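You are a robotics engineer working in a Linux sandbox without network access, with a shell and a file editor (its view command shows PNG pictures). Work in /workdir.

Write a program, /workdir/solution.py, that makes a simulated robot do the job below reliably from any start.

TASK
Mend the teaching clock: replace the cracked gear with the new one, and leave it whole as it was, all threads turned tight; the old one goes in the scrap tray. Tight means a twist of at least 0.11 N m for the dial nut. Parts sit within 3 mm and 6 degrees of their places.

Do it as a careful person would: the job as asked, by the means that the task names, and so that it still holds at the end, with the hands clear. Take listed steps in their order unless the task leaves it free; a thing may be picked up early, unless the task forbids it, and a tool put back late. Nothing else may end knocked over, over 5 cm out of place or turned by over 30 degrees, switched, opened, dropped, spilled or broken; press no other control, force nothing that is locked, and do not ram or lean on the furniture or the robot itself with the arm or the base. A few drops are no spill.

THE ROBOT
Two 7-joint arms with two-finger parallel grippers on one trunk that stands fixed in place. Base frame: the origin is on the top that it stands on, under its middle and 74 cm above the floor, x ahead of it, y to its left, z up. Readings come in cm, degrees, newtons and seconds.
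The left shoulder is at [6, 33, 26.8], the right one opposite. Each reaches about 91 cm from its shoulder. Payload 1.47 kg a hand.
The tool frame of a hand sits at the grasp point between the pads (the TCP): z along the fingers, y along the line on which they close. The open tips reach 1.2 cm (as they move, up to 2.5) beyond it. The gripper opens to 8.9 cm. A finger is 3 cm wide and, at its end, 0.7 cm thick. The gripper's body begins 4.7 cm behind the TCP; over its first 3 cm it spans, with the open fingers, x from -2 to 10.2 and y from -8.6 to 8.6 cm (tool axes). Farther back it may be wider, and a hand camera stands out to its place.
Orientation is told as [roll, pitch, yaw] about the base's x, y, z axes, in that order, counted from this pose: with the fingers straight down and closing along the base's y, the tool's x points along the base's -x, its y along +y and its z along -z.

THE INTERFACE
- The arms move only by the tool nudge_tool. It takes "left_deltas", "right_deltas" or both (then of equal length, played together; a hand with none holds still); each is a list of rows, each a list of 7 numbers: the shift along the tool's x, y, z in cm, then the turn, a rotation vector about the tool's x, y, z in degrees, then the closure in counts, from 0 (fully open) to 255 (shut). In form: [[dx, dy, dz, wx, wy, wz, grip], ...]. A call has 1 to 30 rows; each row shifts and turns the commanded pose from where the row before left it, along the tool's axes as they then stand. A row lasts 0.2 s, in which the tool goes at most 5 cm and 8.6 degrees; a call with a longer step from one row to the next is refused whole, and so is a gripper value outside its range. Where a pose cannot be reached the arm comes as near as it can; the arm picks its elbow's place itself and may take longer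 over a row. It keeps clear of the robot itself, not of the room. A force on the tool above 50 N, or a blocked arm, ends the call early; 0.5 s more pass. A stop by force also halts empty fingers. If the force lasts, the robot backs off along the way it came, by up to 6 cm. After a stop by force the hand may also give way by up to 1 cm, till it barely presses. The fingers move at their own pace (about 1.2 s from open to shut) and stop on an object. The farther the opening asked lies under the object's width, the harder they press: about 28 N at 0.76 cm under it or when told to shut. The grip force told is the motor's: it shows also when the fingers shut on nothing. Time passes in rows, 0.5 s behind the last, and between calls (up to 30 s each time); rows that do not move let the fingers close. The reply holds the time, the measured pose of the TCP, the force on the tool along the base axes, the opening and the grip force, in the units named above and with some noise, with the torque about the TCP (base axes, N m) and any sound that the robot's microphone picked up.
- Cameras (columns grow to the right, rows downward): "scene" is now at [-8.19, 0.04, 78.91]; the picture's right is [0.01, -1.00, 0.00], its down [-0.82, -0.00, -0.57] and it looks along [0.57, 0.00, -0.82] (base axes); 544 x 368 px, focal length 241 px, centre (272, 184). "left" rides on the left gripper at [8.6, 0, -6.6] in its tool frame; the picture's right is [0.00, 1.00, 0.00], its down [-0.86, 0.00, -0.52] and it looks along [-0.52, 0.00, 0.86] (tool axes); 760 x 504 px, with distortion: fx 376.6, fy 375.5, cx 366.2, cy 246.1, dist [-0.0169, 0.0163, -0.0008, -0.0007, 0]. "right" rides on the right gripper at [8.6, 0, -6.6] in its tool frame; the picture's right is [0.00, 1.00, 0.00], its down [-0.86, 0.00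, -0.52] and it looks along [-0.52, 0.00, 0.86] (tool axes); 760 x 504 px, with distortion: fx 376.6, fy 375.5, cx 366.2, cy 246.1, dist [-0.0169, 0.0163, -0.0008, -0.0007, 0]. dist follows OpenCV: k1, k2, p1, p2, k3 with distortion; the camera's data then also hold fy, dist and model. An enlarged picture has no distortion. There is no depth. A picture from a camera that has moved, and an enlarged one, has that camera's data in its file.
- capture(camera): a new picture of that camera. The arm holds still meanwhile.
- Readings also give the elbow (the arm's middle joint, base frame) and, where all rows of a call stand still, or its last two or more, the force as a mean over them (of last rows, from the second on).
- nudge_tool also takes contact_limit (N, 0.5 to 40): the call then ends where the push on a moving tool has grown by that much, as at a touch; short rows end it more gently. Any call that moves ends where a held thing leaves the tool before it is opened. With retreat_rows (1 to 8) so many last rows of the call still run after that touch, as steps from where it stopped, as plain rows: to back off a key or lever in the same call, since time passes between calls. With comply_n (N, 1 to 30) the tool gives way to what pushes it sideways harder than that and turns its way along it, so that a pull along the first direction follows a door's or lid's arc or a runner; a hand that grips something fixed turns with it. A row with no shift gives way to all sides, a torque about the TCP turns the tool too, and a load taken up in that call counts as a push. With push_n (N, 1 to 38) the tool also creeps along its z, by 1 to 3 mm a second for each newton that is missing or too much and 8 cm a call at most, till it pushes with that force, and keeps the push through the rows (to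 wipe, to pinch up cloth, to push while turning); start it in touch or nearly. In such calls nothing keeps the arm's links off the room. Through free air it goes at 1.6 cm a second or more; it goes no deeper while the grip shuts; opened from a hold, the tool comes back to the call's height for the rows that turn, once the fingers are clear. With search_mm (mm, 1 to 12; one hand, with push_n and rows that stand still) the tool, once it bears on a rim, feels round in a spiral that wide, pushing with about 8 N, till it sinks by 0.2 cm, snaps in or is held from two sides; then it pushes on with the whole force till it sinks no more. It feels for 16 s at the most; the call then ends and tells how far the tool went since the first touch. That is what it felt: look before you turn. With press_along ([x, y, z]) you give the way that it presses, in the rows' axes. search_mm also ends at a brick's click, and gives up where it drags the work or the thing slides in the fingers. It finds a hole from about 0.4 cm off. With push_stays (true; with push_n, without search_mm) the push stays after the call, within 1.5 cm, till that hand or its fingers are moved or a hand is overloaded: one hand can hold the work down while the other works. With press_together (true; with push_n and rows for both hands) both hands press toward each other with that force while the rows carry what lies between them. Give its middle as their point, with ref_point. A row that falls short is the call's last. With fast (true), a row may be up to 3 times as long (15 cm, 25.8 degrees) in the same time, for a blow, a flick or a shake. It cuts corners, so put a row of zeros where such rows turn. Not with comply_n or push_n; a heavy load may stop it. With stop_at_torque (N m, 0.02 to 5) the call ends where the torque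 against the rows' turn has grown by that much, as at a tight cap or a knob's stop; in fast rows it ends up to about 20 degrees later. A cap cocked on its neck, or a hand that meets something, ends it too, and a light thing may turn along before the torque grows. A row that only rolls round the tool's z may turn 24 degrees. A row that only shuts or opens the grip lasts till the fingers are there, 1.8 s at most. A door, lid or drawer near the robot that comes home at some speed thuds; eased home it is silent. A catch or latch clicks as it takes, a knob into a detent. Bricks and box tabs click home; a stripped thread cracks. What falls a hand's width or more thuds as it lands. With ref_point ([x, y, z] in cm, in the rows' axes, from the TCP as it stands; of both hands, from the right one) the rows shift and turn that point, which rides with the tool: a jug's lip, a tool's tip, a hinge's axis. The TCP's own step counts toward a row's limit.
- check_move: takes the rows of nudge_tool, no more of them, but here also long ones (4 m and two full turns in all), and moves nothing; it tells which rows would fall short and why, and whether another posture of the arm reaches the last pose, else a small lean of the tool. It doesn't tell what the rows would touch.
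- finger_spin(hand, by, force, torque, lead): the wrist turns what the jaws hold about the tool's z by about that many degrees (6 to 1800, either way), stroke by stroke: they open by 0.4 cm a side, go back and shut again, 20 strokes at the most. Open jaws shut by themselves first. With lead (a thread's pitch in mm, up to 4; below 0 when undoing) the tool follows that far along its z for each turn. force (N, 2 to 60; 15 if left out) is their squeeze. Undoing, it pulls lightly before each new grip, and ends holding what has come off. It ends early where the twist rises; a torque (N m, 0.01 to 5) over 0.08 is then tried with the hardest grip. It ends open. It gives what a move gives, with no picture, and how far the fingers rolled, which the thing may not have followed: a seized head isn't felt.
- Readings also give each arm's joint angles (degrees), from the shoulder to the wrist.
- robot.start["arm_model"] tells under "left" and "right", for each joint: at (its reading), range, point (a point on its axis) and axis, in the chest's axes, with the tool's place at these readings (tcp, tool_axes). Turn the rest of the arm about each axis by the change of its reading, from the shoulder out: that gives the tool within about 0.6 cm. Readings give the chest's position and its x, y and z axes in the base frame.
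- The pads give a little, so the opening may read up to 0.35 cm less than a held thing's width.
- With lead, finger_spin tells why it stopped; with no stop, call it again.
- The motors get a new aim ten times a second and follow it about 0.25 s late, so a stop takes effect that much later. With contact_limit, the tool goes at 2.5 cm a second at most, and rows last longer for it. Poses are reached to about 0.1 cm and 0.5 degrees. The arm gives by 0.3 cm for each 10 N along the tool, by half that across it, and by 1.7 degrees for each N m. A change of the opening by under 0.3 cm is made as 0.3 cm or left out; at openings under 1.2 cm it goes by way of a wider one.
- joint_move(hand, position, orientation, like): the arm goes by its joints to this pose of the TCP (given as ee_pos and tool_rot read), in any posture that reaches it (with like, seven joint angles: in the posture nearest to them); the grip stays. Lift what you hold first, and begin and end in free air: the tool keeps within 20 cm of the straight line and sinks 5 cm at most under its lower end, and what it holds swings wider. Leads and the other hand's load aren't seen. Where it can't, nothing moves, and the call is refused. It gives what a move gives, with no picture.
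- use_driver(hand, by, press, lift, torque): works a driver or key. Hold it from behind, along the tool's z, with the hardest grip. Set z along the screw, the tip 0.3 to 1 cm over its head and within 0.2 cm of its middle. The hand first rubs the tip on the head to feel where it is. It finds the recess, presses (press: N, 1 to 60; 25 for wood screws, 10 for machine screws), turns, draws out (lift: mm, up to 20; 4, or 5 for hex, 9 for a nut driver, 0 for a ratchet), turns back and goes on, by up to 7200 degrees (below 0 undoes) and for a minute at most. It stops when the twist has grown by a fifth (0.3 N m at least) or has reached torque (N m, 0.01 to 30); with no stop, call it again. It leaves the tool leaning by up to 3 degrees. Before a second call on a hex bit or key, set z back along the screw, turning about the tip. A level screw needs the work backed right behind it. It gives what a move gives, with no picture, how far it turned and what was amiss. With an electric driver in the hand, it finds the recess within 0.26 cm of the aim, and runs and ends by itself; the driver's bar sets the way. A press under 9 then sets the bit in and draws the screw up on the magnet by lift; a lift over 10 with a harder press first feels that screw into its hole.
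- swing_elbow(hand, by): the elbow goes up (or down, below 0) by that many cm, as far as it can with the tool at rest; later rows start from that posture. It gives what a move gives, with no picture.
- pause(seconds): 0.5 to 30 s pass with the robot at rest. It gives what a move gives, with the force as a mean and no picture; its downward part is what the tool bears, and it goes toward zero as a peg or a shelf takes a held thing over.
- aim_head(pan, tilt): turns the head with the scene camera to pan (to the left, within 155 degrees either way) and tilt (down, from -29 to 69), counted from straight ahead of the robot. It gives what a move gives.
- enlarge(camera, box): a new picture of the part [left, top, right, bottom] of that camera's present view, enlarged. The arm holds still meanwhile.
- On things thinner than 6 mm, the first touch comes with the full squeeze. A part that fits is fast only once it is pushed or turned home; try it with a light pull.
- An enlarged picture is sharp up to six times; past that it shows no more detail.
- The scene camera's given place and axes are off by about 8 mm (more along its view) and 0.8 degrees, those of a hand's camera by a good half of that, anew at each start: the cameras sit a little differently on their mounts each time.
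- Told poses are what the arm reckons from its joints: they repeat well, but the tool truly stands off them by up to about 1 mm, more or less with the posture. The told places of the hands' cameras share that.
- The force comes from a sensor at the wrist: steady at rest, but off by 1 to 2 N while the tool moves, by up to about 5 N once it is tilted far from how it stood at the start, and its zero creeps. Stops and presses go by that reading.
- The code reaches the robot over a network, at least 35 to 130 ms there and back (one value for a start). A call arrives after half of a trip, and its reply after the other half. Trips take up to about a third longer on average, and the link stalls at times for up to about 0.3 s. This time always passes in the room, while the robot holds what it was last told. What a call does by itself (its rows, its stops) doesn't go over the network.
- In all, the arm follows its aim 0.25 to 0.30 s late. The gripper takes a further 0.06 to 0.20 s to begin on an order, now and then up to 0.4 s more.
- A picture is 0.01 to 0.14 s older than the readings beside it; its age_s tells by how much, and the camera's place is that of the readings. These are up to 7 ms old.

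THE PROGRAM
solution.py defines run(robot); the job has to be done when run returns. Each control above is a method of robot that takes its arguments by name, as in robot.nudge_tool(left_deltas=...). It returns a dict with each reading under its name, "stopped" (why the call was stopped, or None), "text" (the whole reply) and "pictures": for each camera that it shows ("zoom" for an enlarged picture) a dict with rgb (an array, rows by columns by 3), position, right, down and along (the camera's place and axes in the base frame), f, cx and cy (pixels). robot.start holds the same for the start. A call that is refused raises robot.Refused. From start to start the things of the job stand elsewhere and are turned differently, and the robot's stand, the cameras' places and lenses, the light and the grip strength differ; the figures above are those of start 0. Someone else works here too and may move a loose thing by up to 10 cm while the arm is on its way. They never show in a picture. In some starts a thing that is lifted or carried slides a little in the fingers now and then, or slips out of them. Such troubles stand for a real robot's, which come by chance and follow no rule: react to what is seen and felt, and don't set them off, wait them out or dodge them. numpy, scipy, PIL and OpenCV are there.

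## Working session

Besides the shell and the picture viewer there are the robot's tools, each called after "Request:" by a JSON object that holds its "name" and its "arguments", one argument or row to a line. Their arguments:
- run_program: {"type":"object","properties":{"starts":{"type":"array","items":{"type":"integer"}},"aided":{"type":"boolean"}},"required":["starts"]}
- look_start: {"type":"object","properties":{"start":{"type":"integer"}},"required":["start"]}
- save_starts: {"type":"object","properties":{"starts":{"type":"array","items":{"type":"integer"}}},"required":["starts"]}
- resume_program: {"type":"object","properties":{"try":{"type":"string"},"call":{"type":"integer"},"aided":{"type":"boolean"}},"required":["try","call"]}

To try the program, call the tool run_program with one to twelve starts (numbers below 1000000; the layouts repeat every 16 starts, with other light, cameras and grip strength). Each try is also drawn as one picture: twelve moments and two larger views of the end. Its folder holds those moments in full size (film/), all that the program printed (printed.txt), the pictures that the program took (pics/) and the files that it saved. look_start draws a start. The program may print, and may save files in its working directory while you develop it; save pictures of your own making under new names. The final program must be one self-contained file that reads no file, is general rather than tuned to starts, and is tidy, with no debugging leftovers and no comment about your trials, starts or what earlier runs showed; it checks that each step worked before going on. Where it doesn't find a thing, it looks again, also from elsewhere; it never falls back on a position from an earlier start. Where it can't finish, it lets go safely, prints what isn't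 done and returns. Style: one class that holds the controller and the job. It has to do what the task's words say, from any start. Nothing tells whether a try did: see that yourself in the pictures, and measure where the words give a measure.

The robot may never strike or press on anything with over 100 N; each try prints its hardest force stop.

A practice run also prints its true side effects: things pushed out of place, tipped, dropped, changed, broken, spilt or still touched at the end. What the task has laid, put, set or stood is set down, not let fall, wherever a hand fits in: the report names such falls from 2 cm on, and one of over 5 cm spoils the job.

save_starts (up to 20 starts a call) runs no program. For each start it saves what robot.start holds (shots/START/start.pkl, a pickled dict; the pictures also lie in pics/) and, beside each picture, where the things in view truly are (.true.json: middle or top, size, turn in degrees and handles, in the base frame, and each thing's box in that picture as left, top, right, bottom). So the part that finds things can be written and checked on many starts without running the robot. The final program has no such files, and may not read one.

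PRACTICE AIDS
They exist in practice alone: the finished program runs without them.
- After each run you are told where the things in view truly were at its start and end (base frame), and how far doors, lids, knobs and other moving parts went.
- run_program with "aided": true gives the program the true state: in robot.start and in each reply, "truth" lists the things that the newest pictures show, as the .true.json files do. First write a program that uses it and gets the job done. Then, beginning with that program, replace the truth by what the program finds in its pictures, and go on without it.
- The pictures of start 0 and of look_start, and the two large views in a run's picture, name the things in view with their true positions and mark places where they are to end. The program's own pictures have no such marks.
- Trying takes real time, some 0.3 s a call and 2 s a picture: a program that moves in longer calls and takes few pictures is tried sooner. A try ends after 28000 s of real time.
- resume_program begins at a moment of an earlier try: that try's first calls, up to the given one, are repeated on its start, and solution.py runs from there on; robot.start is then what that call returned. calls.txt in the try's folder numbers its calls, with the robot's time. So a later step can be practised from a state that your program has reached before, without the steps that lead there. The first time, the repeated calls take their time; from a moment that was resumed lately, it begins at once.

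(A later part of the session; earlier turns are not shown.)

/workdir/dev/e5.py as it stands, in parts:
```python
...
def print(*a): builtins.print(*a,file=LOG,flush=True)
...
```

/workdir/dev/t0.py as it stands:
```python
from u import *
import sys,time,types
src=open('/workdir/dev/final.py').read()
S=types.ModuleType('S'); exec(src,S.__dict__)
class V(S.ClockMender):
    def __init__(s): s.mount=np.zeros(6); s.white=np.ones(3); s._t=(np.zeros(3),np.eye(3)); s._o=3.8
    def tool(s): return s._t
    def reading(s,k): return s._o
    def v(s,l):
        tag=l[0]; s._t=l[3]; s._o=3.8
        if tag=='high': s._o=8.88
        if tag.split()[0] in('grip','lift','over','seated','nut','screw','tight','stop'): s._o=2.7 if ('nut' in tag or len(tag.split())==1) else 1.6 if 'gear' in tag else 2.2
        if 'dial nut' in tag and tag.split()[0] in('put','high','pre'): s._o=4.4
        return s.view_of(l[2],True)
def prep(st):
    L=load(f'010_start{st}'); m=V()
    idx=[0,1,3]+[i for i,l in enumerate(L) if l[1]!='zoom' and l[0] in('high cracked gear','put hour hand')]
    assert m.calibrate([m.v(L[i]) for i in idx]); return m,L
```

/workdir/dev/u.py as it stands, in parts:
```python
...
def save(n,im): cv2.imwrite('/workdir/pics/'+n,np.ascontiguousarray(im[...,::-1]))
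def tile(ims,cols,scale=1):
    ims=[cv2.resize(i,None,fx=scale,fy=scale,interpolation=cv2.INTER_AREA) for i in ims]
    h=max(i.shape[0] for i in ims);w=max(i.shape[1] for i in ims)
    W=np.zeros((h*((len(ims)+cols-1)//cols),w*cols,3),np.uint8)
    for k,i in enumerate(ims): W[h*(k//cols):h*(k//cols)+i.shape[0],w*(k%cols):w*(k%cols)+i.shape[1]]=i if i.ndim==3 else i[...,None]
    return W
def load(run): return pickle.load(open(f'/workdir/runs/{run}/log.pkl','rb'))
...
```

```bash
cd /workdir; for s in 0 2 8; do echo == $s; grep -v '^ *\. ' runs/011_start$s/log.txt | cut -c1-190 | tail -42; done
```

```text
== 0
  = line_up True
 = slide_on True
 > t=307 #244 check_clock()
  = follow_dial(v43) None dial [46.59 -5.94 40.72]
  = look_for(new gear,v43,<-0.00 -4.20 2.80|0.0 0.0 0.0>,(0.04,0.04,0.40,1.50)) (<0.00 -4.20 2.76|-0.1 -0.4 -0.0>,0.79)
  = look_for(hour hand,v43,<0.00 0.00 3.82|0.0 0.0 -0.2>,(0.04,0.04,0.40,1.50)) (<0.03 -0.04 3.85|2.9 0.5 1.2>,0.92)
  = look_for(minute hand,v43,<0.00 0.00 5.98|0.0 4.0 90.0>,(0.04,0.04,0.40,1.50)) (<-0.02 -0.01 6.06|0.5 4.3 85.7>,0.87)
 = check_clock None misfits {'minute hand'}
> t=307 #245 put_away(minute hand)
 = free_place(minute hand) <16.47 1.66 0.80|0.0 0.0 90.0>
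 > t=307 #245 approach(minute hand,<16.47 1.66 0.80|0.0 0.0 90.0>)
  = follow_dial(v44) None dial [46.58 -5.94 40.76]
  = look_for(minute hand,v44,<0.00 0.00 5.98|-0.0 4.0 85.7>,(0.04,0.04,0.40,1.50)) (<-0.00 -0.01 6.06|0.2 4.3 85.8>,0.90)
 = approach <-31.40 34.92 2.75|180.0 0.0 -40.8>
 > t=309 #249 close_on(minute hand,<-31.40 34.92 2.75|180.0 0.0 -40.8>)
 = close_on True
 > t=315 #254 lift()
 > t=318 #256 park()
  = free_place(minute hand,()) <16.48 1.64 0.80|0.0 0.0 90.0>
  = check_hold() (v45,True) hold [-0.01  0.04  2.82] [0.3 1.1 0.7] at <16.59 1.66 10.39|0.3 -1.0 89.4>
  > t=319 #259 lower(<16.48 1.64 0.80|0.0 0.0 90.0>)
   = look_for(minute hand,v47,<16.47 1.64 0.80|0.0 0.0 90.0>,(0.60,0.60,0.04,2)) (<16.49 1.65 0.84|-0.2 1.1 89.9>,0.92)
  = lower True
> t=328 #266 put_on(minute hand)
 > t=328 #266 approach(minute hand,<0.00 0.00 5.98|0.0 0.0 90.0>)
  = look_for(minute hand,v48,<16.49 1.65 0.84|-0.2 1.1 89.9>,(0.60,0.60,0.04,2)) (<16.45 1.68 0.82|-0.6 0.6 89.9>,0.93)
 = approach <-31.40 34.92 2.75|180.0 0.0 -40.8>
 > t=331 #270 close_on(minute hand,<-31.40 34.92 2.75|180.0 0.0 -40.8>)
 = close_on True
 > t=337 #275 lift()
 ! lift Slipped('the minute hand slipped out of the fingers')
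! put_on Slipped('the minute hand slipped out of the fingers')
> t=340 #277 note_loss()
> t=342 #278 put_on(minute hand)
 > t=342 #278 approach(minute hand,<0.00 0.00 5.98|0.0 0.0 90.0>)
  > t=342 #278 search(minute hand)
   = any_pose(minute hand,(v50,v51,v52),[61.27  7.85  1.8 ]) (<20.13 0.85 1.97|-176.9 3.8 113.9>,0.83)
  = search <20.13 0.85 1.97|-176.9 3.8 113.9>
 ! approach Trouble('the minute hand lies overturned')
! put_on Trouble('the minute hand lies overturned')
> t=356 #286 withdraw()
wall 980
== 2
  = look_for(new gear,v28,<0.00 -4.20 2.80|0.0 0.0 0.0>,(0.04,0.04,0.40,1.50)) (<-0.04 -4.14 2.74|-1.9 1.3 -0.0>,0.99)
 = check_clock None misfits set()
> t=229 #171 put_on(hour hand)
 > t=229 #171 approach(hour hand,<0.00 0.00 3.82|0.0 0.0 0.0>)
  = look_for(hour hand,v29,<-15.49 -10.41 0.85|-0.3 -0.9 0.1>,(0.60,0.60,0.04,2)) (<-15.49 -10.44 0.85|-0.2 -1.1 0.1>,0.98)
 = approach <-51.35 20.87 3.40|180.0 0.0 0.9>
 > t=234 #175 close_on(hour hand,<-51.35 20.87 3.40|180.0 0.0 0.9>)
 = close_on True
 > t=238 #178 lift()
 > t=241 #180 slide_on(hour hand)
  > t=243 #181 line_up(arr)
   = check_hold() (v30,True) hold [-0.01  0.05  3.42] [ 0.1 -0.7 -0.1] at <-0.02 0.09 9.76|0.2 0.4 0.2>
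   = follow_dial(v30) None dial [ 51.03 -21.69  -0.87]
   = check_hold() (v32,True) hold [-0.05  0.01  3.4 ] [-0.3 -0.6  0.1] at <-0.06 0.09 8.59|-0.0 -0.4 -0.2>
   = follow_dial(v32) None dial [ 50.98 -21.7   -0.89]
  = line_up True
 = slide_on True
 > t=262 #200 check_clock()
  = follow_dial(v34) None dial [ 51.02 -21.71  -0.92]
  = look_for(new gear,v34,<-0.00 -4.20 2.80|0.0 0.0 0.0>,(0.04,0.04,0.40,1.50)) (<-0.04 -4.19 2.89|1.8 -2.6 -0.0>,0.98)
  = look_for(hour hand,v34,<0.00 0.00 3.82|0.0 0.0 0.0>,(0.04,0.04,0.40,1.50)) (<-0.04 0.03 3.72|-0.2 -0.9 -0.1>,0.96)
 = check_clock None misfits set()
> t=262 #201 put_on(minute hand)
 > t=262 #201 approach(minute hand,<0.00 0.00 5.98|0.0 0.0 90.0>)
  = look_for(minute hand,v35,<16.65 1.51 0.79|-0.9 0.9 89.6>,(0.60,0.60,0.04,2)) (<16.67 1.50 0.80|-1.2 1.7 89.7>,0.90)
 = approach <-51.36 20.89 2.75|180.0 0.0 0.9>
 > t=267 #205 close_on(minute hand,<-51.36 20.89 2.75|180.0 0.0 0.9>)
 = close_on True
 > t=272 #210 lift()
 > t=275 #212 slide_on(minute hand)
 ! slide_on Slipped('the minute hand slipped out of the fingers')
! put_on Slipped('the minute hand slipped out of the fingers')
> t=276 #213 note_loss()
> t=277 #214 put_on(minute hand)
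 > t=277 #214 approach(minute hand,<0.00 0.00 5.98|0.0 0.0 90.0>)
  > t=277 #214 search(minute hand)
   = any_pose(minute hand,(v37,v38,v39),[ 68.24 -21.67   1.8 ]) (<17.20 0.24 1.91|-180.0 3.9 86.8>,0.85)
  = search <17.20 0.24 1.91|-180.0 3.9 86.8>
 ! approach Trouble('the minute hand lies overturned')
! put_on Trouble('the minute hand lies overturned')
> t=293 #222 withdraw()
wall 762
== 8
 > t=224 #166 approach(hour hand,<0.00 0.00 3.82|0.0 0.0 0.0>)
  = look_for(hour hand,v28,<-19.01 -7.22 0.84|0.2 -0.2 0.2>,(0.60,0.60,0.04,2)) (<-18.96 -7.23 0.87|0.2 -0.7 0.2>,0.99)
 = approach <-30.73 32.72 3.40|180.0 0.0 -49.6>
 > t=228 #170 close_on(hour hand,<-30.73 32.72 3.40|180.0 0.0 -49.6>)
 = close_on True
 > t=234 #175 lift()
 > t=236 #177 slide_on(hour hand)
  > t=238 #178 line_up(arr)
   = check_hold() (v29,True) hold [0.09 0.02 3.39] [-0.  -0.4  0. ] at <-0.04 -0.13 9.83|-0.0 0.6 -0.1>
   = follow_dial(v29) None dial [44.84  2.19 49.61]
   = check_hold() (v31,True) hold [0.05 0.02 3.41] [-0.5 -0.2  0.2] at <-0.03 -0.12 8.54|-0.6 -0.3 -0.2>
   = follow_dial(v31) None dial [44.84  2.17 49.56]
  = line_up True
 = slide_on True
 > t=252 #190 check_clock()
  = follow_dial(v33) None dial [44.85  2.16 49.55]
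  = look_for(new gear,v33,<0.00 -4.20 2.80|0.0 0.0 0.0>,(0.04,0.04,0.40,1.50)) (<-0.04 -4.21 2.89|2.9 -1.5 -0.0>,0.98)
  = look_for(hour hand,v33,<0.00 0.00 3.82|0.0 0.0 0.0>,(0.04,0.04,0.40,1.50)) (<-0.06 0.04 3.84|0.0 -1.2 0.2>,0.96)
 = check_clock None misfits set()
> t=252 #191 put_on(minute hand)
 > t=252 #191 approach(minute hand,<0.00 0.00 5.98|0.0 0.0 90.0>)
  = look_for(minute hand,v34,<16.59 0.37 0.81|0.8 0.4 90.5>,(0.60,0.60,0.04,2)) (<16.56 0.40 0.82|0.2 0.5 90.4>,0.94)
 = approach <-30.74 32.73 2.75|180.0 0.0 130.4>
 > t=257 #195 close_on(minute hand,<-30.74 32.73 2.75|180.0 0.0 130.4>)
 = close_on True
 > t=261 #198 lift()
 ! lift Slipped('the minute hand slipped out of the fingers')
! put_on Slipped('the minute hand slipped out of the fingers')
> t=264 #200 note_loss()
> t=265 #201 put_on(minute hand)
 > t=265 #201 approach(minute hand,<0.00 0.00 5.98|0.0 0.0 90.0>)
  > t=265 #201 search(minute hand)
   = any_pose(minute hand,(v36,v37,v38),[56.6  15.89  1.8 ]) (<17.75 -0.07 1.52|20.8 3.2 95.7>,0.84)
  = search <17.75 -0.07 1.52|20.8 3.2 95.7>
  = look_for(minute hand,v39,<17.75 -0.07 1.52|20.8 3.2 95.7>,(0.60,0.60,0.04,2)) (<17.77 -0.25 1.51|20.1 2.5 95.2>,0.75)
  > t=283 #212 search(minute hand)
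   = any_pose(minute hand,(v41,v42,v43),[56.64 15.8   1.8 ]) (<17.69 -0.09 2.18|132.1 4.1 95.7>,0.83)
  = search <17.69 -0.09 2.18|132.1 4.1 95.7>
 ! approach Trouble('the minute hand lies overturned')
! put_on Trouble('the minute hand lies overturned')
> t=297 #221 withdraw()
wall 783
```

View /workdir/runs/011_start3/film.png

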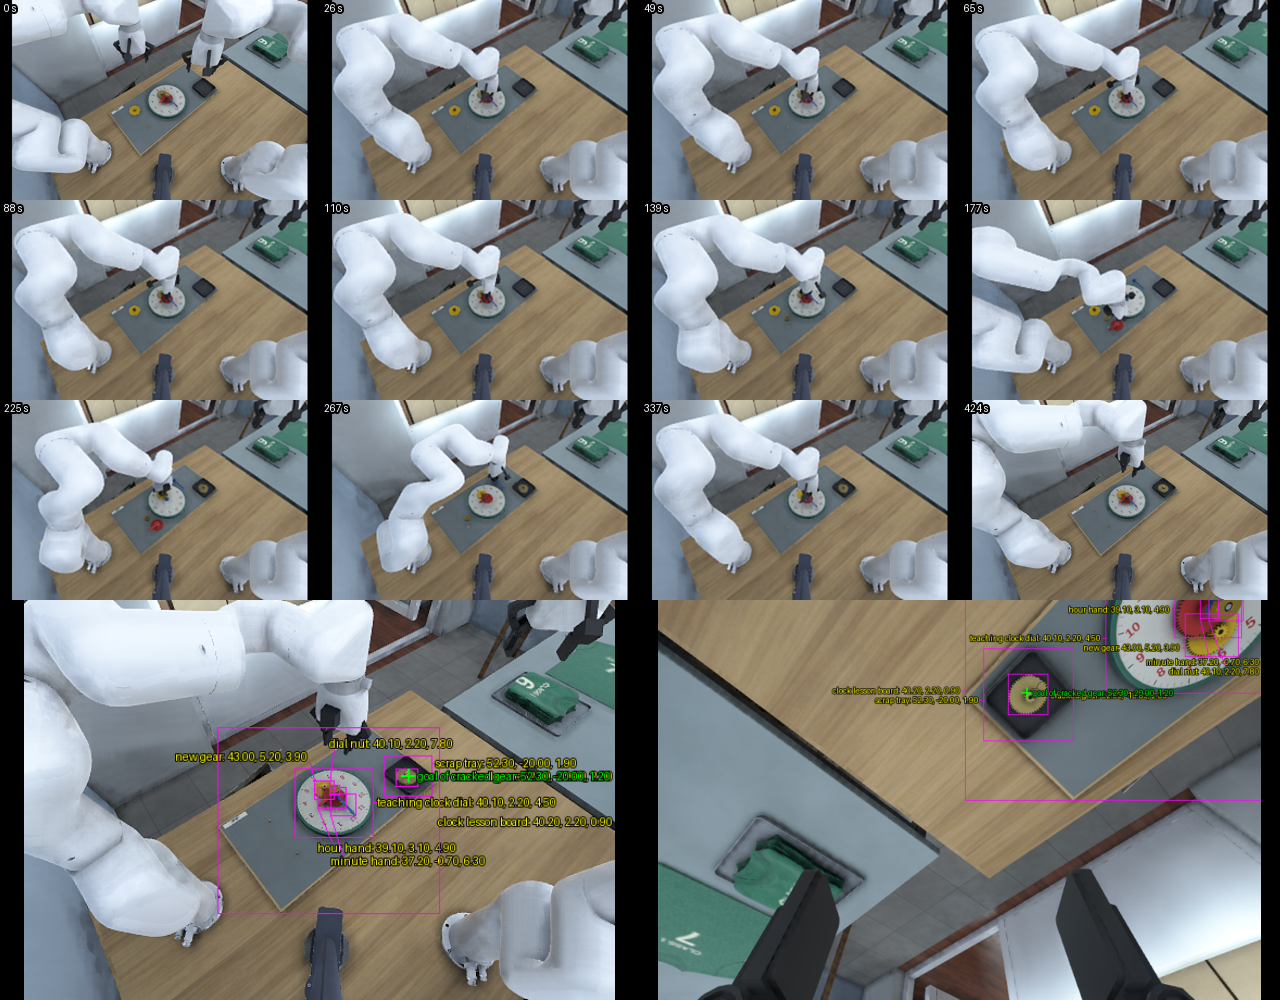

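```bash
cd /workdir; grep -B16 -A4 '! lift Slipped\|! slide_on Slipped' runs/011_start{0,2,8}/log.txt -h | cut -c1-200; grep -n "slip\|left the" runs/011_start*/calls.txt | head; tail -5 runs/011_start0/calls.txt; ls runs/011_start0
```

```text
 > t=328 #266 approach(minute hand,<0.00 0.00 5.98|0.0 0.0 90.0>)
  . #267 t=329.5 n3  <16.31 1.81 13.22|179.6 0.9 90.6> roll 94 F[-0.3, -0.1, -0.3] Mz -0.01 op 3.48 q3,5,7 [ 31. -24. -82.]  
  . #268 t=330.2 n1  <16.57 1.69 13.21|-180.0 1.3 90.1> roll 94 F[0.2, -0.3, 0.7] Mz -0.01 op 3.48 q3,5,7 [ 30. -24. -81.]  
  . #269 t=331.4 n3  <16.48 1.84 6.40|179.8 0.9 89.6> roll 93 F[0.0, -0.4, 0.5] Mz 0.01 op 3.48 q3,5,7 [ 28. -26. -79.]  
  = look_for(minute hand,v48,<16.49 1.65 0.84|-0.2 1.1 89.9>,(0.60,0.60,0.04,2)) (<16.45 1.68 0.82|-0.6 0.6 89.9>,0.93)
 = approach <-31.40 34.92 2.75|180.0 0.0 -40.8>
 > t=331 #270 close_on(minute hand,<-31.40 34.92 2.75|180.0 0.0 -40.8>)
  . #271 t=332.3 n1  <16.37 1.70 5.97|179.5 0.5 90.1> roll 94 F[-0.7, -0.3, 0.4] Mz 0.00 op 3.48 q3,5,7 [ 28. -26. -80.]  
  . #272 t=333.1 n1  <16.37 1.68 6.00|179.5 0.5 90.1> roll 94 F[-0.1, -0.3, 0.5] Mz 0.00 op 3.48 q3,5,7 [ 28. -26. -80.]  
  . #273 t=333.9 n1  <16.45 1.80 5.91|179.1 0.8 89.5> roll 93 F[-0.2, -0.1, 0.6] Mz 0.00 op 3.48 q3,5,7 [ 28. -26. -79.]  
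  . #274 t=335.7 n6 cont=6 <16.41 1.68 3.54|179.6 0.5 89.6> roll 93 F[0.0, -0.2, 0.3] Mz -0.01 op 3.48 q3,5,7 [ 28. -27. -79.]  
  . #275 t=337.1 n1  <16.41 1.67 3.59|179.5 0.6 90.1> roll 94 F[-0.2, -0.2, 0.3] Mz 0.00 op 2.20 q3,5,7 [ 28. -27. -80.]  
 = close_on True
 > t=337 #275 lift()
  . #276 t=338.4 n4 cont=7 <16.39 1.68 4.81|179.5 0.5 90.1> roll 94 F[0.0, -0.6, 0.2] Mz 0.00 op 2.20 q3,5,7 [ 28. -26. -80.]  
  . #277 t=339.7 n3  <16.39 1.74 13.23|179.5 0.5 90.1> roll 94 F[-0.3, -0.3, 0.5] Mz 0.01 op 0.00 q3,5,7 [ 30. -23. -82.] STOP the held thing left the tool; the comm 
 ! lift Slipped('the minute hand slipped out of the fingers')
! put_on Slipped('the minute hand slipped out of the fingers')
> t=340 #277 note_loss()
 . #278 t=341.7 n1  <16.41 1.73 13.26|179.5 0.5 90.1> roll 94 F[-0.1, -0.3, 0.3] Mz 0.00 op 4.00 q3,5,7 [ 30. -23. -82.]  
> t=342 #278 put_on(minute hand)
--
  . #203 t=265.6 n11  <16.60 1.56 13.13|179.1 0.9 89.6> roll 77 F[-0.4, 0.1, 0.1] Mz 0.00 op 3.60 q3,5,7 [ 44. -33. -59.]  
  . #204 t=266.8 n3  <16.55 1.64 6.44|179.2 1.0 89.6> roll 77 F[-0.2, 0.1, 0.5] Mz 0.00 op 3.60 q3,5,7 [ 40. -36. -57.]  
  = look_for(minute hand,v35,<16.65 1.51 0.79|-0.9 0.9 89.6>,(0.60,0.60,0.04,2)) (<16.67 1.50 0.80|-1.2 1.7 89.7>,0.90)
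 = approach <-51.36 20.89 2.75|180.0 0.0 0.9>
 > t=267 #205 close_on(minute hand,<-51.36 20.89 2.75|180.0 0.0 0.9>)
  . #206 t=267.6 n1  <16.51 1.59 5.88|178.9 1.6 89.5> roll 77 F[-0.5, 0.3, 0.2] Mz -0.01 op 3.60 q3,5,7 [ 40. -37. -56.]  
  . #207 t=268.4 n1  <16.53 1.70 5.98|178.8 1.6 89.5> roll 77 F[-0.3, 0.1, 0.2] Mz 0.00 op 3.60 q3,5,7 [ 40. -36. -56.]  
  . #208 t=269.2 n1  <16.64 1.70 5.88|178.9 2.0 90.0> roll 77 F[-0.3, 0.0, 0.0] Mz 0.00 op 3.60 q3,5,7 [ 39. -37. -56.]  
  . #209 t=271.0 n6 cont=6 <16.62 1.55 3.62|178.6 1.8 89.5> roll 77 F[-0.4, 0.1, 0.2] Mz 0.01 op 3.60 q3,5,7 [ 40. -39. -55.]  
  . #210 t=272.4 n1  <16.61 1.56 3.60|178.6 1.8 89.5> roll 77 F[-0.2, 0.1, 0.2] Mz 0.01 op 2.21 q3,5,7 [ 40. -39. -55.]  
 = close_on True
 > t=272 #210 lift()
  . #211 t=273.6 n3 cont=7 <16.59 1.55 4.79|178.6 1.8 89.5> roll 77 F[-0.5, -0.1, 0.1] Mz -0.01 op 2.21 q3,5,7 [ 40. -38. -55.]  
  . #212 t=274.9 n3  <16.64 1.53 13.23|178.6 1.8 89.5> roll 77 F[-0.4, -0.1, 0.1] Mz 0.00 op 2.21 q3,5,7 [ 43. -33. -58.]  
 > t=275 #212 slide_on(minute hand)
  . #213 t=276.0 n6  <7.61 0.71 13.10|178.9 0.8 90.0> roll 76 F[-0.3, 0.3, 0.0] Mz 0.00 op 0.00 q3,5,7 [ 52. -28. -57.] STOP the held thing left the tool; the comm 
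 ! slide_on Slipped('the minute hand slipped out of the fingers')
! put_on Slipped('the minute hand slipped out of the fingers')
> t=276 #213 note_loss()
 . #214 t=277.4 n1  <7.61 0.68 13.10|179.0 0.8 89.9> roll 76 F[-0.3, 0.2, 0.2] Mz 0.00 op 4.00 q3,5,7 [ 52. -28. -57.]  
> t=277 #214 put_on(minute hand)
--
 = check_clock None misfits set()
> t=252 #191 put_on(minute hand)
 > t=252 #191 approach(minute hand,<0.00 0.00 5.98|0.0 0.0 90.0>)
  . #192 t=253.1 n2  <-0.07 0.07 13.16|-179.4 0.1 0.5> roll 89 F[-0.3, 0.5, -0.6] Mz 0.01 op 3.60 q3,5,7 [-17.   5.  85.]  
  . #193 t=255.8 n11  <16.63 0.36 13.33|179.4 -0.2 -89.9> roll -20 F[-0.1, 0.3, 0.0] Mz 0.02 op 3.60 q3,5,7 [-11.   5. -24.]  
  . #194 t=257.0 n3  <16.76 0.41 6.34|179.3 -0.6 -89.2> roll -20 F[-0.3, 0.4, 0.1] Mz 0.02 op 3.60 q3,5,7 [-12.   9. -26.]  
  = look_for(minute hand,v34,<16.59 0.37 0.81|0.8 0.4 90.5>,(0.60,0.60,0.04,2)) (<16.56 0.40 0.82|0.2 0.5 90.4>,0.94)
 = approach <-30.74 32.73 2.75|180.0 0.0 130.4>
 > t=257 #195 close_on(minute hand,<-30.74 32.73 2.75|180.0 0.0 130.4>)
  . #196 t=257.9 n1  <16.56 0.45 5.99|179.7 -0.4 -89.8> roll -20 F[-0.4, 0.4, -0.4] Mz 0.02 op 3.60 q3,5,7 [-12.   8. -26.]  
  . #197 t=259.9 n7 cont=6 <16.51 0.45 3.46|179.7 -0.3 -89.8> roll -20 F[-0.2, 0.3, 0.1] Mz 0.02 op 3.60 q3,5,7 [-11.   9. -26.]  
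  . #198 t=261.2 n1  <16.51 0.45 3.47|179.7 -0.3 -89.8> roll -20 F[-0.4, 0.4, 0.2] Mz 0.02 op 2.21 q3,5,7 [-11.   9. -26.]  
 = close_on True
 > t=261 #198 lift()
  . #199 t=262.4 n3 cont=7 <16.52 0.48 4.70|179.7 -0.3 -89.8> roll -20 F[0.0, 0.5, -0.4] Mz 0.01 op 2.21 q3,5,7 [-12.   8. -26.]  
  . #200 t=263.6 n3  <16.47 0.55 13.15|179.7 -0.4 -89.8> roll -20 F[-0.1, 0.3, -0.1] Mz 0.02 op 0.00 q3,5,7 [-12.   5. -24.] STOP the held thing left the tool; the comm 
 ! lift Slipped('the minute hand slipped out of the fingers')
! put_on Slipped('the minute hand slipped out of the fingers')
> t=264 #200 note_loss()
 . #201 t=265.2 n1  <16.48 0.53 13.16|179.7 -0.4 -89.8> roll -20 F[0.1, 0.2, -0.2] Mz 0.01 op 4.01 q3,5,7 [-12.   5. -24.]  
> t=265 #201 put_on(minute hand)
285 355.5 s nudge_tool
286 355.6 s capture
287 357.8 s nudge_tool
288 358.8 s nudge_tool
289 360.2 s nudge_tool
calls.txt
film
film.png
log.pkl
log.txt
pics
printed.txt
solution.py
```

```bash
cd /workdir; grep  'check_hold' runs/011_start*/log.txt | cut -c6-170; grep -h 'look_for(minute\|misfits' runs/011_start3/log.txt | cut -c1-200
```

```text
011_start0/log.txt:  = check_hold() (v7,True) hold [0.05 0.08 2.73] [-0.3 -2.5 -0.2] at <-16.17 -2.13 10.52|-0.3 2.4 138.4>
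011_start0/log.txt:  = check_hold() (v11,True) hold [-0.09  0.07  2.79] [-0.4  4.9 -2.5] at <16.58 1.56 10.40|-0.6 -4.8 92.4>
011_start0/log.txt:  = check_hold() (v15,True) hold [0.15 0.07 3.25] [-0.5 -1.1 -0.2] at <-17.56 -8.29 9.98|-0.6 1.3 0.2>
011_start0/log.txt:  = check_hold() (v19,True) hold [0.18 0.02 3.26] [  3.   -3.3 -43.6] at <-23.86 7.61 9.88|4.1 1.5 -1.4>
011_start0/log.txt:   = check_hold() (v23,True) hold [-0.    0.06  3.34] [  0.9  -1.2 -59.9] at <-0.02 -4.29 9.79|1.1 0.1 -0.1>
011_start0/log.txt:   = check_hold() (v25,True) hold [-0.03  0.03  3.33] [  1.   -1.2 -59.9] at <0.02 -4.14 4.64|0.2 0.0 0.0>
011_start0/log.txt:   = check_hold() (v27,True) hold [-0.06  0.05  3.32] [  1.6  -1.  -59.5] at <0.02 -4.19 4.57|0.2 -0.7 -0.7>
011_start0/log.txt:   = check_hold() (v29,True) hold [-0.03  0.04  3.3 ] [  1.   -1.1 -59.8] at <0.12 -4.22 4.66|-0.3 0.2 0.6>
011_start0/log.txt:   = check_hold() (v33,True) hold [-0.03  0.04  3.36] [-0.2 -1.1 -0.1] at <-0.01 0.12 9.72|-0.5 1.0 0.3>
011_start0/log.txt:   = check_hold() (v35,True) hold [-0.05  0.08  3.42] [-0.3 -0.8 -0. ] at <-0.04 -0.02 8.51|0.0 -0.2 0.1>
011_start0/log.txt:   = check_hold() (v39,True) hold [-0.    0.01  2.65] [0.8 0.7 0.8] at <0.06 0.00 10.52|0.5 -0.8 89.1>
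011_start0/log.txt:   = check_hold() (v41,True) hold [-0.04  0.07  2.62] [1.3 1.  0.6] at <0.03 -0.02 8.57|0.7 -0.7 90.3>
011_start0/log.txt:  = check_hold() (v45,True) hold [-0.01  0.04  2.82] [0.3 1.1 0.7] at <16.59 1.66 10.39|0.3 -1.0 89.4>
011_start2/log.txt:  = check_hold() (v7,True) hold [-0.14 -0.02  2.74] [ 0.1 -2.1  0.1] at <-15.64 -4.10 10.44|0.2 2.1 160.0>
011_start2/log.txt:  = check_hold() (v11,True) hold [-0.08  0.03  2.91] [-0.2 -3.6 -0.2] at <16.73 1.35 10.30|-0.1 3.5 90.1>
011_start2/log.txt:  = check_hold() (v15,True) hold [0.11 0.04 3.28] [-0.6 -0.6 -0. ] at <-15.39 -10.44 9.87|-0.8 0.6 0.1>
011_start2/log.txt:  = check_hold() (v19,True) hold [0.05 0.01 3.24] [  2.7  -3.9 -44. ] at <-23.76 7.55 9.88|4.0 2.7 -0.4>
011_start2/log.txt:   = check_hold() (v24,True) hold [-0.03 -0.02  3.28] [  2.3  -0.7 -89.6] at <0.01 -4.28 9.80|1.6 -0.9 -0.4>
011_start2/log.txt:   = check_hold() (v26,True) hold [-0.05 -0.04  3.3 ] [  2.3  -0.4 -89.4] at <0.01 -4.19 4.65|0.0 -0.3 -0.6>
011_start2/log.txt:   = check_hold() (v30,True) hold [-0.01  0.05  3.42] [ 0.1 -0.7 -0.1] at <-0.02 0.09 9.76|0.2 0.4 0.2>
011_start2/log.txt:   = check_hold() (v32,True) hold [-0.05  0.01  3.4 ] [-0.3 -0.6  0.1] at <-0.06 0.09 8.59|-0.0 -0.4 -0.2>
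011_start3/log.txt:  = check_hold() (v7,True) hold [-0.05 -0.06  2.65] [ 0.1 -1.4  0. ] at <16.09 1.95 10.52|-0.1 1.3 -34.0>
011_start3/log.txt:  = check_hold() (v11,True) hold [-0.05  0.04  2.71] [-0.4  2.9 -1.9] at <-14.33 -8.67 10.58|-0.1 -2.8 91.7>
011_start3/log.txt:  = check_hold() (v15,True) hold [0.18 0.08 3.35] [ -0.8  -0.4 179.8] at <13.88 8.25 9.82|-0.0 -0.5 0.1>
011_start3/log.txt:  = check_hold() (v19,True) hold [0.01 0.04 3.21] [   4.2   -1.4 -134.8] at <-23.34 7.89 9.97|2.3 -2.5 -0.1>
011_start3/log.txt:   = check_hold() (v23,True) hold [ 0.01 -0.01  3.39] [   0.8   -0.7 -105. ] at <-0.02 -4.23 9.84|0.8 0.0 0.2>
011_start3/log.txt:   = check_hold() (v25,True) hold [-0.02  0.02  3.36] [   0.9   -1.  -105.1] at <-0.06 -4.17 4.66|0.3 0.4 0.2>
011_start3/log.txt:   = check_hold() (v29,True) hold [-0.18  0.1   3.48] [ 1.100e+00  1.000e-01 -1.798e+02] at <-0.07 0.10 9.71|0.3 -0.7 -0.3>
011_start3/log.txt:   = check_hold() (v31,True) hold [-0.11  0.07  3.44] [   1.2   -0.4 -179.8] at <-0.06 -0.04 8.57|0.3 0.2 -0.4>
011_start3/log.txt:   = check_hold() (v35,True) hold [-0.04  0.01  2.71] [ 0.5  1.  -1. ] at <-0.01 -0.03 10.51|0.4 -1.0 90.9>
011_start3/log.txt:   = check_hold() (v37,True) hold [-0.02  0.01  2.68] [ 0.1  1.6 -1.1] at <0.03 -0.03 8.59|-0.7 -0.4 90.3>
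011_start3/log.txt:   = check_hold() (v41,True) hold [-0.03 -0.04  2.72] [ -2.   -0.2 119.7] at <-0.05 0.15 10.42|-1.2 -1.3 -154.1>
011_start3/log.txt:   = check_hold() (v43,True) hold [-0.08 -0.06  2.78] [ -2.    0.2 119.5] at <-0.09 0.06 8.52|0.3 -0.4 -153.8>
011_start8/log.txt:  = check_hold() (v7,True) hold [-0.06 -0.04  2.66] [ 1.1 -3.7  0.9] at <-16.11 -1.96 10.48|1.0 3.6 46.2>
011_start8/log.txt:  = check_hold() (v11,True) hold [-0.19  0.1   2.97] [   8.1    4.8 -178.1] at <16.36 0.73 10.12|-2.8 -5.2 88.4>
011_start8/log.txt:  = check_hold() (v15,True) hold [0.1  0.02 3.28] [-0.6 -1.3  0.5] at <-18.91 -7.19 10.01|-0.8 1.3 -0.9>
011_start8/log.txt:  = check_hold() (v19,True) hold [-0.02  0.11  3.25] [  3.3  -3.1 -43.3] at <-24.06 7.97 9.89|4.1 1.6 -1.2>
011_start8/log.txt:   = check_hold() (v23,True) hold [ 0.03 -0.01  3.4 ] [-0.4 -1.  45. ] at <0.07 -4.17 9.81|-0.6 1.1 -0.1>
011_start8/log.txt:   = check_hold() (v25,True) hold [ 0.05 -0.03  3.39] [ 0.3 -0.9 45.3] at <-0.02 -4.16 4.68|0.7 0.2 -0.3>
011_start8/log.txt:   = check_hold() (v29,True) hold [0.09 0.02 3.39] [-0.  -0.4  0. ] at <-0.04 -0.13 9.83|-0.0 0.6 -0.1>
011_start8/log.txt:   = check_hold() (v31,True) hold [0.05 0.02 3.41] [-0.5 -0.2  0.2] at <-0.03 -0.12 8.54|-0.6 -0.3 -0.2>
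  = look_for(minute hand,v10,<0.00 0.00 5.98|0.0 4.0 90.0>,(0.04,0.04,0.40,1.50)) (<-0.01 -0.02 6.03|-0.2 4.7 89.9>,0.88)
   = look_for(minute hand,v13,<-14.30 -8.69 0.80|0.0 0.0 90.0>,(0.60,0.60,0.04,2)) (<-14.31 -8.64 0.79|-0.5 0.9 89.9>,0.90)
 = check_clock None misfits set()
 = check_clock None misfits set()
  = look_for(minute hand,v34,<-14.31 -8.63 0.79|-0.5 0.9 89.9>,(0.60,0.60,0.04,2)) (<-14.30 -8.61 0.80|-0.9 1.2 89.9>,0.86)
  = look_for(minute hand,v39,<0.00 0.00 5.98|0.0 4.0 90.0>,(0.04,0.04,0.40,1.50)) (<0.00 -0.01 6.03|-0.3 4.6 89.7>,0.89)
 = check_clock None misfits set()
  = look_for(minute hand,v45,<0.00 0.00 5.98|0.0 4.0 89.7>,(0.04,0.04,0.40,1.50)) (<-0.00 -0.03 5.96|-0.7 2.6 88.4>,0.82)
 = check_clock None misfits set()
```

```bash
cd /workdir; ls runs/010_start0; head -30 runs/010_start1/printed.txt | cut -c1-200; ls runs/010_start1/*.txt; grep -il "slid\|slip" runs/*/*.txt
```

```text
calls.txt
film
film.png
log.pkl
log.txt
pics
printed.txt
solution.py
runs/010_start1/calls.txt
runs/010_start1/log.txt
runs/010_start1/printed.txt
runs/011_start0/log.txt
runs/011_start2/log.txt
runs/011_start3/log.txt
runs/011_start8/log.txt
```

```bash
cd /workdir; cat dev/t3.py | head -60; cat dev/p2.py | head -150 | cut -c1-180
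```

```text
from t0 import *
from scipy.optimize import least_squares
def setd(n,k):
    p=S.PARTS[n]
    if n==S.NUT: p.discs=[(k[0],0,k[1])]
    elif n==S.MINUTE: p.discs=[(k[0],0,k[1])]; p.pointer=tuple(k[2:])
    elif n==S.HOUR: p.discs=[(k[0],0,k[1]),(1.1,0,2.1)]; p.pointer=tuple(k[2:])
    else: p.discs=[(k[0],0,k[1]),(.95,0,2.1)]
K={S.NUT:[1.3,1.22],S.MINUTE:[1.1,1.08,.33,7.58,.635,9.23,.13,.43],S.HOUR:[3.46,.5,.45,4.6,.82,6.21,1.27,1.57],S.NEW_GEAR:[3.25,.5]}
for s in (1,2,4,6,8,12):
  m,L=prep(s); tags=[l[0] for l in L]; d0=m.dial.copy()
  def shape(i,n,P):
    v=m.v(L[i]); vn=v if L[i][1]!='zoom' else m.v(L[i-1]); f=m.measure_dial(vn,d0)
    if not f: return None
    sh=m.silhouette(v,n,P); Q=Rz(d0[2]-f[0][2]); sh.origin=Q@(sh.origin-[*f[0][:2],f[1]-2.8])+[*d0[:2],0]; sh.edge=sh.edge@Q.T; return sh
  for n,a,b in ((S.NUT,0,7),(S.MINUTE,tags.index('left minute hand'),tags.index('left dial nut')-12),(S.MINUTE,11,15),(S.HOUR,tags.index('left hour hand'),tags.index('over minute hand')),(S.NEW_GEAR,tags.index('left new gear'),tags.index('over hour hand'))):
    k=np.array(K[n]); setd(n,k); P,R=m.seat(n); shs=[x for x in (shape(i,n,P) for i in range(a,b) if not L[i][0].startswith(('screw','nut t','over nut','grip','lift'))) if x]
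    if n==S.MINUTE:
        c=[m.fit(n,shs[:1],(P,R@Rz(y)@m.turn([0,5,0])),[.1,.1,.1,3,3,10]) for y in(-6,0,6)]; P,R=max(c,key=lambda x:x[1])[0]
    x=np.r_[k,np.zeros(6)]; nk=len(k); P0=m.seat(n)[0]
    pose=lambda x:(P+x[nk:nk+3],m.turn(x[nk+3:])@R)
    for band,sc in((.3,.05),(.12,.02)):
        setd(n,x[:nk]); E=[(h.origin,h.edge[abs(m.outline_gap(n,pose(x),h.origin,h.edge))<band]) for h in shs]; E=[(o,e[::len(e)//300+1]) for o,e in E if len(e)>50]
        def F(x):
            setd(n,x[:nk]); g=np.concatenate([m.outline_gap(n,pose(x),o,e)*13/np.linalg.norm(o-P) for o,e in E])/sc
            return np.r_[np.sign(g)*np.sqrt(np.log1p(g*g)),(x[:nk]-k)/.1,(pose(x)[0]-P0)/[.01,.01,.05],x[nk+3:]/(1 if n==S.MINUTE else .05)]
        x=least_squares(F,x,max_nfev=20).x
    print(s,n,len(E),x[:nk].round(3),m.in_clock(pose(x)[0]).round(2),Rot.from_matrix(m.seat(n)[1].T@pose(x)[1]).as_rotvec(degrees=True).round(1))
from p1 import *
C=pickle.load(open('cal.pkl','rb'))
def hs(rgb,w):
    c=cv2.GaussianBlur(rgb.astype(np.float32),(0,0),.7)*(w.mean()/w).astype(np.float32)+4
    return cv2.cvtColor(c/255,cv2.COLOR_RGB2HSV)
COL={'minute hand':(205,250,.33),'hour hand':(338,374,.33),'new gear':(38,62,.42),'dial nut':(25,56,.45),'cracked gear':(41,62,.28)}
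def mask(h,n):
    a,b,s=COL[n]; return (((h[...,0]-a)%360<b-a)&(h[...,1]>s)).astype(np.uint8)
def arrow(w,neck,barb,tip,z0,z1):
    return [(np.array([[0,-w],[neck,-w],[neck,w],[0,w]]),z0,z1),(np.array([[neck,-barb],[tip,0],[neck,barb]]),z0,z1)]
def shape(n,k):
    if n=='minute hand': return [(k[0],0,k[1])]+arrow(*k[2:])
    if n=='hour hand': return [(k[0],0,k[1]),(1.1,0,2.1)]+arrow(*k[2:])
    if n=='dial nut': return [(k[0],0,k[1])]
    return [(k[0],0,k[1]),(.95,0,2.1)]
K={'minute hand':[1.1,1.1,.3,7.9,.6,9.2,.2,.5],'hour hand':[3.5,.4,.45,4.7,.8,6.15,1.5,1.8],'dial nut':[1.4,1.2],'new gear':[3.3,.4],'cracked gear':[3.3,.4]}
def gap(sh,P,R,o,d):
    o=(o-P)@R;d=d@R;s=d[:,:2]/d[:,2:];out=[]
    for g,z0,z1 in sh:
        a=o[:2]+s*(z0-o[2]);b=s*(z1-z0)
        if np.ndim(g)==0:
            t=np.clip(-(a*b).sum(1)/((b*b).sum(1)+1e-9),0,1); out.append(np.linalg.norm(a+t[:,None]*b,axis=1)-g)
        else:
            e=np.roll(g,-1,0)-g;N=np.c_[e[:,1],-e[:,0]]/np.linalg.norm(e,axis=1)[:,None];c=(N*g).sum(1)
            out+=[((a+t*b)@N.T-c).max(1) for t in (0,.5,1)]
    return np.min(out,0)
def contour(p,w,n,m,P,R,sh,band=.5):
    h=hs(p['rgb'],w);M=mask(h,n);o,A=cam(p,m)
    if 'gear' in n or 'hour' in n:
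        r=max(1,int(round(.3*p['f']/np.linalg.norm(P-o)))); M=cv2.morphologyEx(M,cv2.MORPH_CLOSE,cv2.getStructuringElement(cv2.MORPH_ELLIPSE,(2*r+1,2*r+1)))
    M=M>0
    y,x=np.nonzero(M[:,1:]!=M[:,:-1]);y2,x2=np.nonzero(M[1:]!=M[:-1]);uv=np.r_[np.c_[x+.5,y],np.c_[x2,y2+.5]]
    V=cv2.erode(cv2.blur(h[...,2],(3,3)),np.ones((7,7)))
    uv=uv[V[uv[:,1].astype(int),uv[:,0].astype(int)]>.14] if n!='minute hand' else uv
    d=norm(p,uv)@A.T; k=np.abs(gap(sh,P,R,o,d))<band
    uv=uv[k];d=d[k];st=max(1,len(d)//400)
    return o,d[::st],uv[::st]
def tpose(t,n):
    R=Rz(t['yaw']); off={'minute hand':4.05,'hour hand':1.4}.get(n,0)
    return np.array([*t['centre'][:2],t['foot_top_z'][0]])-R[:,0]*off,R
if __name__=='__main__':
  for n in ('dial nut','new gear','hour hand','minute hand'):
    for s in (1,2,3,6,8,12):
        L=load(f'010_start{s}');m,d,w=C[s];tags=[l[0] for l in L]
        if n=='new gear': i0=0;i1=tags.index('grip new gear')
        else: i0=tags.index('put '+n); i1=i0+tags[i0:].index('grip '+n)
        t=[t for l in L[i0:i1] for t in l[4] if t['name']==n and 'centre' in t][-1]; P,R=tpose(t,n); k=np.array(K[n],float)
        if n=='minute hand': R=R@rv([0,t['tilt'],0]);P[2]=.82
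        obs=[]
        for l in L[i0:i1]:
            o,dd,uv=contour(l[2],w,n,m,P,R,shape(n,k),.4)
            if len(dd)>120 and np.linalg.norm(o-P)<32: obs.append((o,dd))
        nk=len(k);no=len(obs)
        def F(x):
            sh=shape(n,x[:nk]);RR=R@rv([0,x[nk+1]*(n=='minute hand'),x[nk]]);sf=x[nk+2:nk+5];e=x[nk+5:].reshape(-1,3)
            return np.concatenate([gap(sh,P+sf+e[i],RR,o,dd)*15/np.linalg.norm(o-P) for i,(o,dd) in enumerate(obs)]+[5*e.ravel(),.02*(x[:nk]-k),[.01*x[nk],.01*x[nk+1],30*sf[2]]])
        x=np.r_[k,np.zeros(5+3*no)];npr=3*no+nk+3
        for sc in(.1,.03): f=least_squares(lambda x:(lambda r:np.r_[sc*np.sign(r[:-npr])*np.sqrt(np.log1p((r[:-npr]/sc)**2)),r[-npr:]])(F(x)),x,max_nfev=15);x=f.x
        print(n,s,no,x[:nk].round(2),x[nk:nk+5].round(2),t['tilt'],np.median(abs(f.fun)).round(3),flush=True)
```

```bash
cd /workdir/dev; export OMP_NUM_THREADS=1; cat > q1.py <<'E'
from u import *
for s in (0,1,2,3,4,6,8,12):
    L=load(f'010_start{s}'); out=[]
    for l in L:
        w=l[0].split(' ',1)
        if w[0] in('grip','lift','over') and len(w)>1 and l[1]!='zoom':
            t=[t for t in l[4] if t['name']==w[1] and 'centre' in t]
            if t: out.append('%s %s %.2f/%s'%(w[0][0],w[1].split()[0][:4],l[3][0][2]-t[0]['centre'][2],t[0].get('tilt')))
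    print(s,' | '.join(out))
E
python q1.py
```

```text
0 g minu 2.06/1 | l minu 2.07/1 | g hour 2.30/0 | l hour 2.27/0 | g crac 2.23/0 | l crac 2.20/1 | g new 2.28/0 | l new 2.36/0 | o new 2.33/0 | g hour 2.26/0 | l hour 2.25/0 | o hour 2.36/0 | g minu 1.07/170 | l minu 10.79/170 | o minu 9.19/170 | g dial 3.02/12 | l dial 11.63/0
1 g minu 2.39/5 | l minu 2.37/5 | g hour 2.23/0 | l hour 2.22/0 | g crac 2.17/0 | l crac 2.28/0 | g new 2.18/0 | l new 2.17/0 | o new 2.23/0 | g hour 2.21/0 | l hour 2.22/0 | o hour 2.25/0 | g minu 2.10/1 | l minu 2.06/1 | o minu 2.15/1 | g dial 2.41/0 | l dial 2.32/0
2 g minu 2.27/3 | l minu 2.28/3 | g hour 2.33/0 | l hour 2.35/1 | g crac 2.23/0 | l crac 2.24/0 | g new 2.23/0 | l new 2.28/1 | o new 2.33/1 | g hour 2.31/0 | l hour 2.30/0 | o hour 2.36/0 | g minu 2.22/1 | l minu 2.26/1 | o minu 2.25/1 | g dial 2.40/0 | l dial 2.34/1
3 g minu 2.38/3 | l minu 2.29/3 | g hour 2.27/0 | l hour 2.25/0 | g crac 2.03/0 | l crac 1.99/0 | g new 2.19/0 | l new 2.25/0 | o new 2.22/1 | g hour 2.18/0 | l hour 2.27/0 | o hour 2.24/0 | g minu 2.12/1 | l minu 2.08/1 | o minu 2.19/1 | g dial 2.39/0 | l dial 2.32/1
4 g minu 2.38/3 | l minu 2.40/2 | g hour 2.29/0 | l hour 2.27/0 | g crac 2.22/0 | l crac 2.23/1 | g new 2.20/0 | l new 2.21/1 | o new 2.18/0 | g hour 2.22/0 | l hour 2.24/0 | o hour 2.28/0 | g minu 2.26/1 | l minu 2.21/1 | o minu 2.28/1 | g dial 2.32/0 | l dial 2.38/0
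6 g minu 2.28/1 | l minu 2.24/2 | g hour 2.31/0 | l hour 2.30/0 | g crac 2.11/0 | l crac 2.07/0 | g new 2.21/0 | l new 2.18/0 | o new 2.20/0 | g hour 2.17/0 | l hour 3.43/8 | o hour 3.37/6 | g minu 2.25/1 | l minu 2.19/0 | o minu 2.17/1 | g dial 2.38/0 | l dial 2.36/0
8 g minu 2.30/2 | l minu 2.30/2 | g hour 2.24/0 | l hour 2.22/1 | g crac 2.08/0 | l crac 2.03/0 | g new 2.11/0 | l new 2.18/0 | o new 2.12/0 | g hour 2.17/0 | l hour 2.15/1 | o hour 2.19/1 | g minu 2.06/1 | l minu 2.09/1 | o minu 2.02/1 | g dial 2.63/0 | l dial 2.56/0
12 g minu 2.40/4 | l minu 2.37/4 | g hour 2.35/0 | l hour 2.42/0 | g crac 2.18/0 | l crac 2.20/0 | g new 2.30/0 | l new 2.25/1 | o new 2.39/0 | g hour 2.32/0 | l hour 2.34/0 | o hour 2.34/0 | g minu 2.14/1 | l minu 2.13/1 | o minu 2.13/1 | g dial 2.37/0 | l dial 2.27/0
```

```bash
cd /workdir/dev; cat > sv.py <<'E'
# show views: sv.py out cols scale run:idx,idx run:idx
from u import *
import sys
ims=[]
for a in sys.argv[4:]:
    r,ix=a.split(':'); L=load(r)
    for i in ix.split(','):
        im=L[int(i)]['picture']['rgb'].copy(); cv2.putText(im,r[4:]+' v'+i,(5,25),0,.8,(255,255,0),2); ims.append(im)
save(sys.argv[1],tile(ims,int(sys.argv[2]),float(sys.argv[3])))
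E
python sv.py a.png 3 0.62 011_start0:48,50,51 011_start2:37,38,39 011_start8:39,41,42
```

```text
(no output)
```

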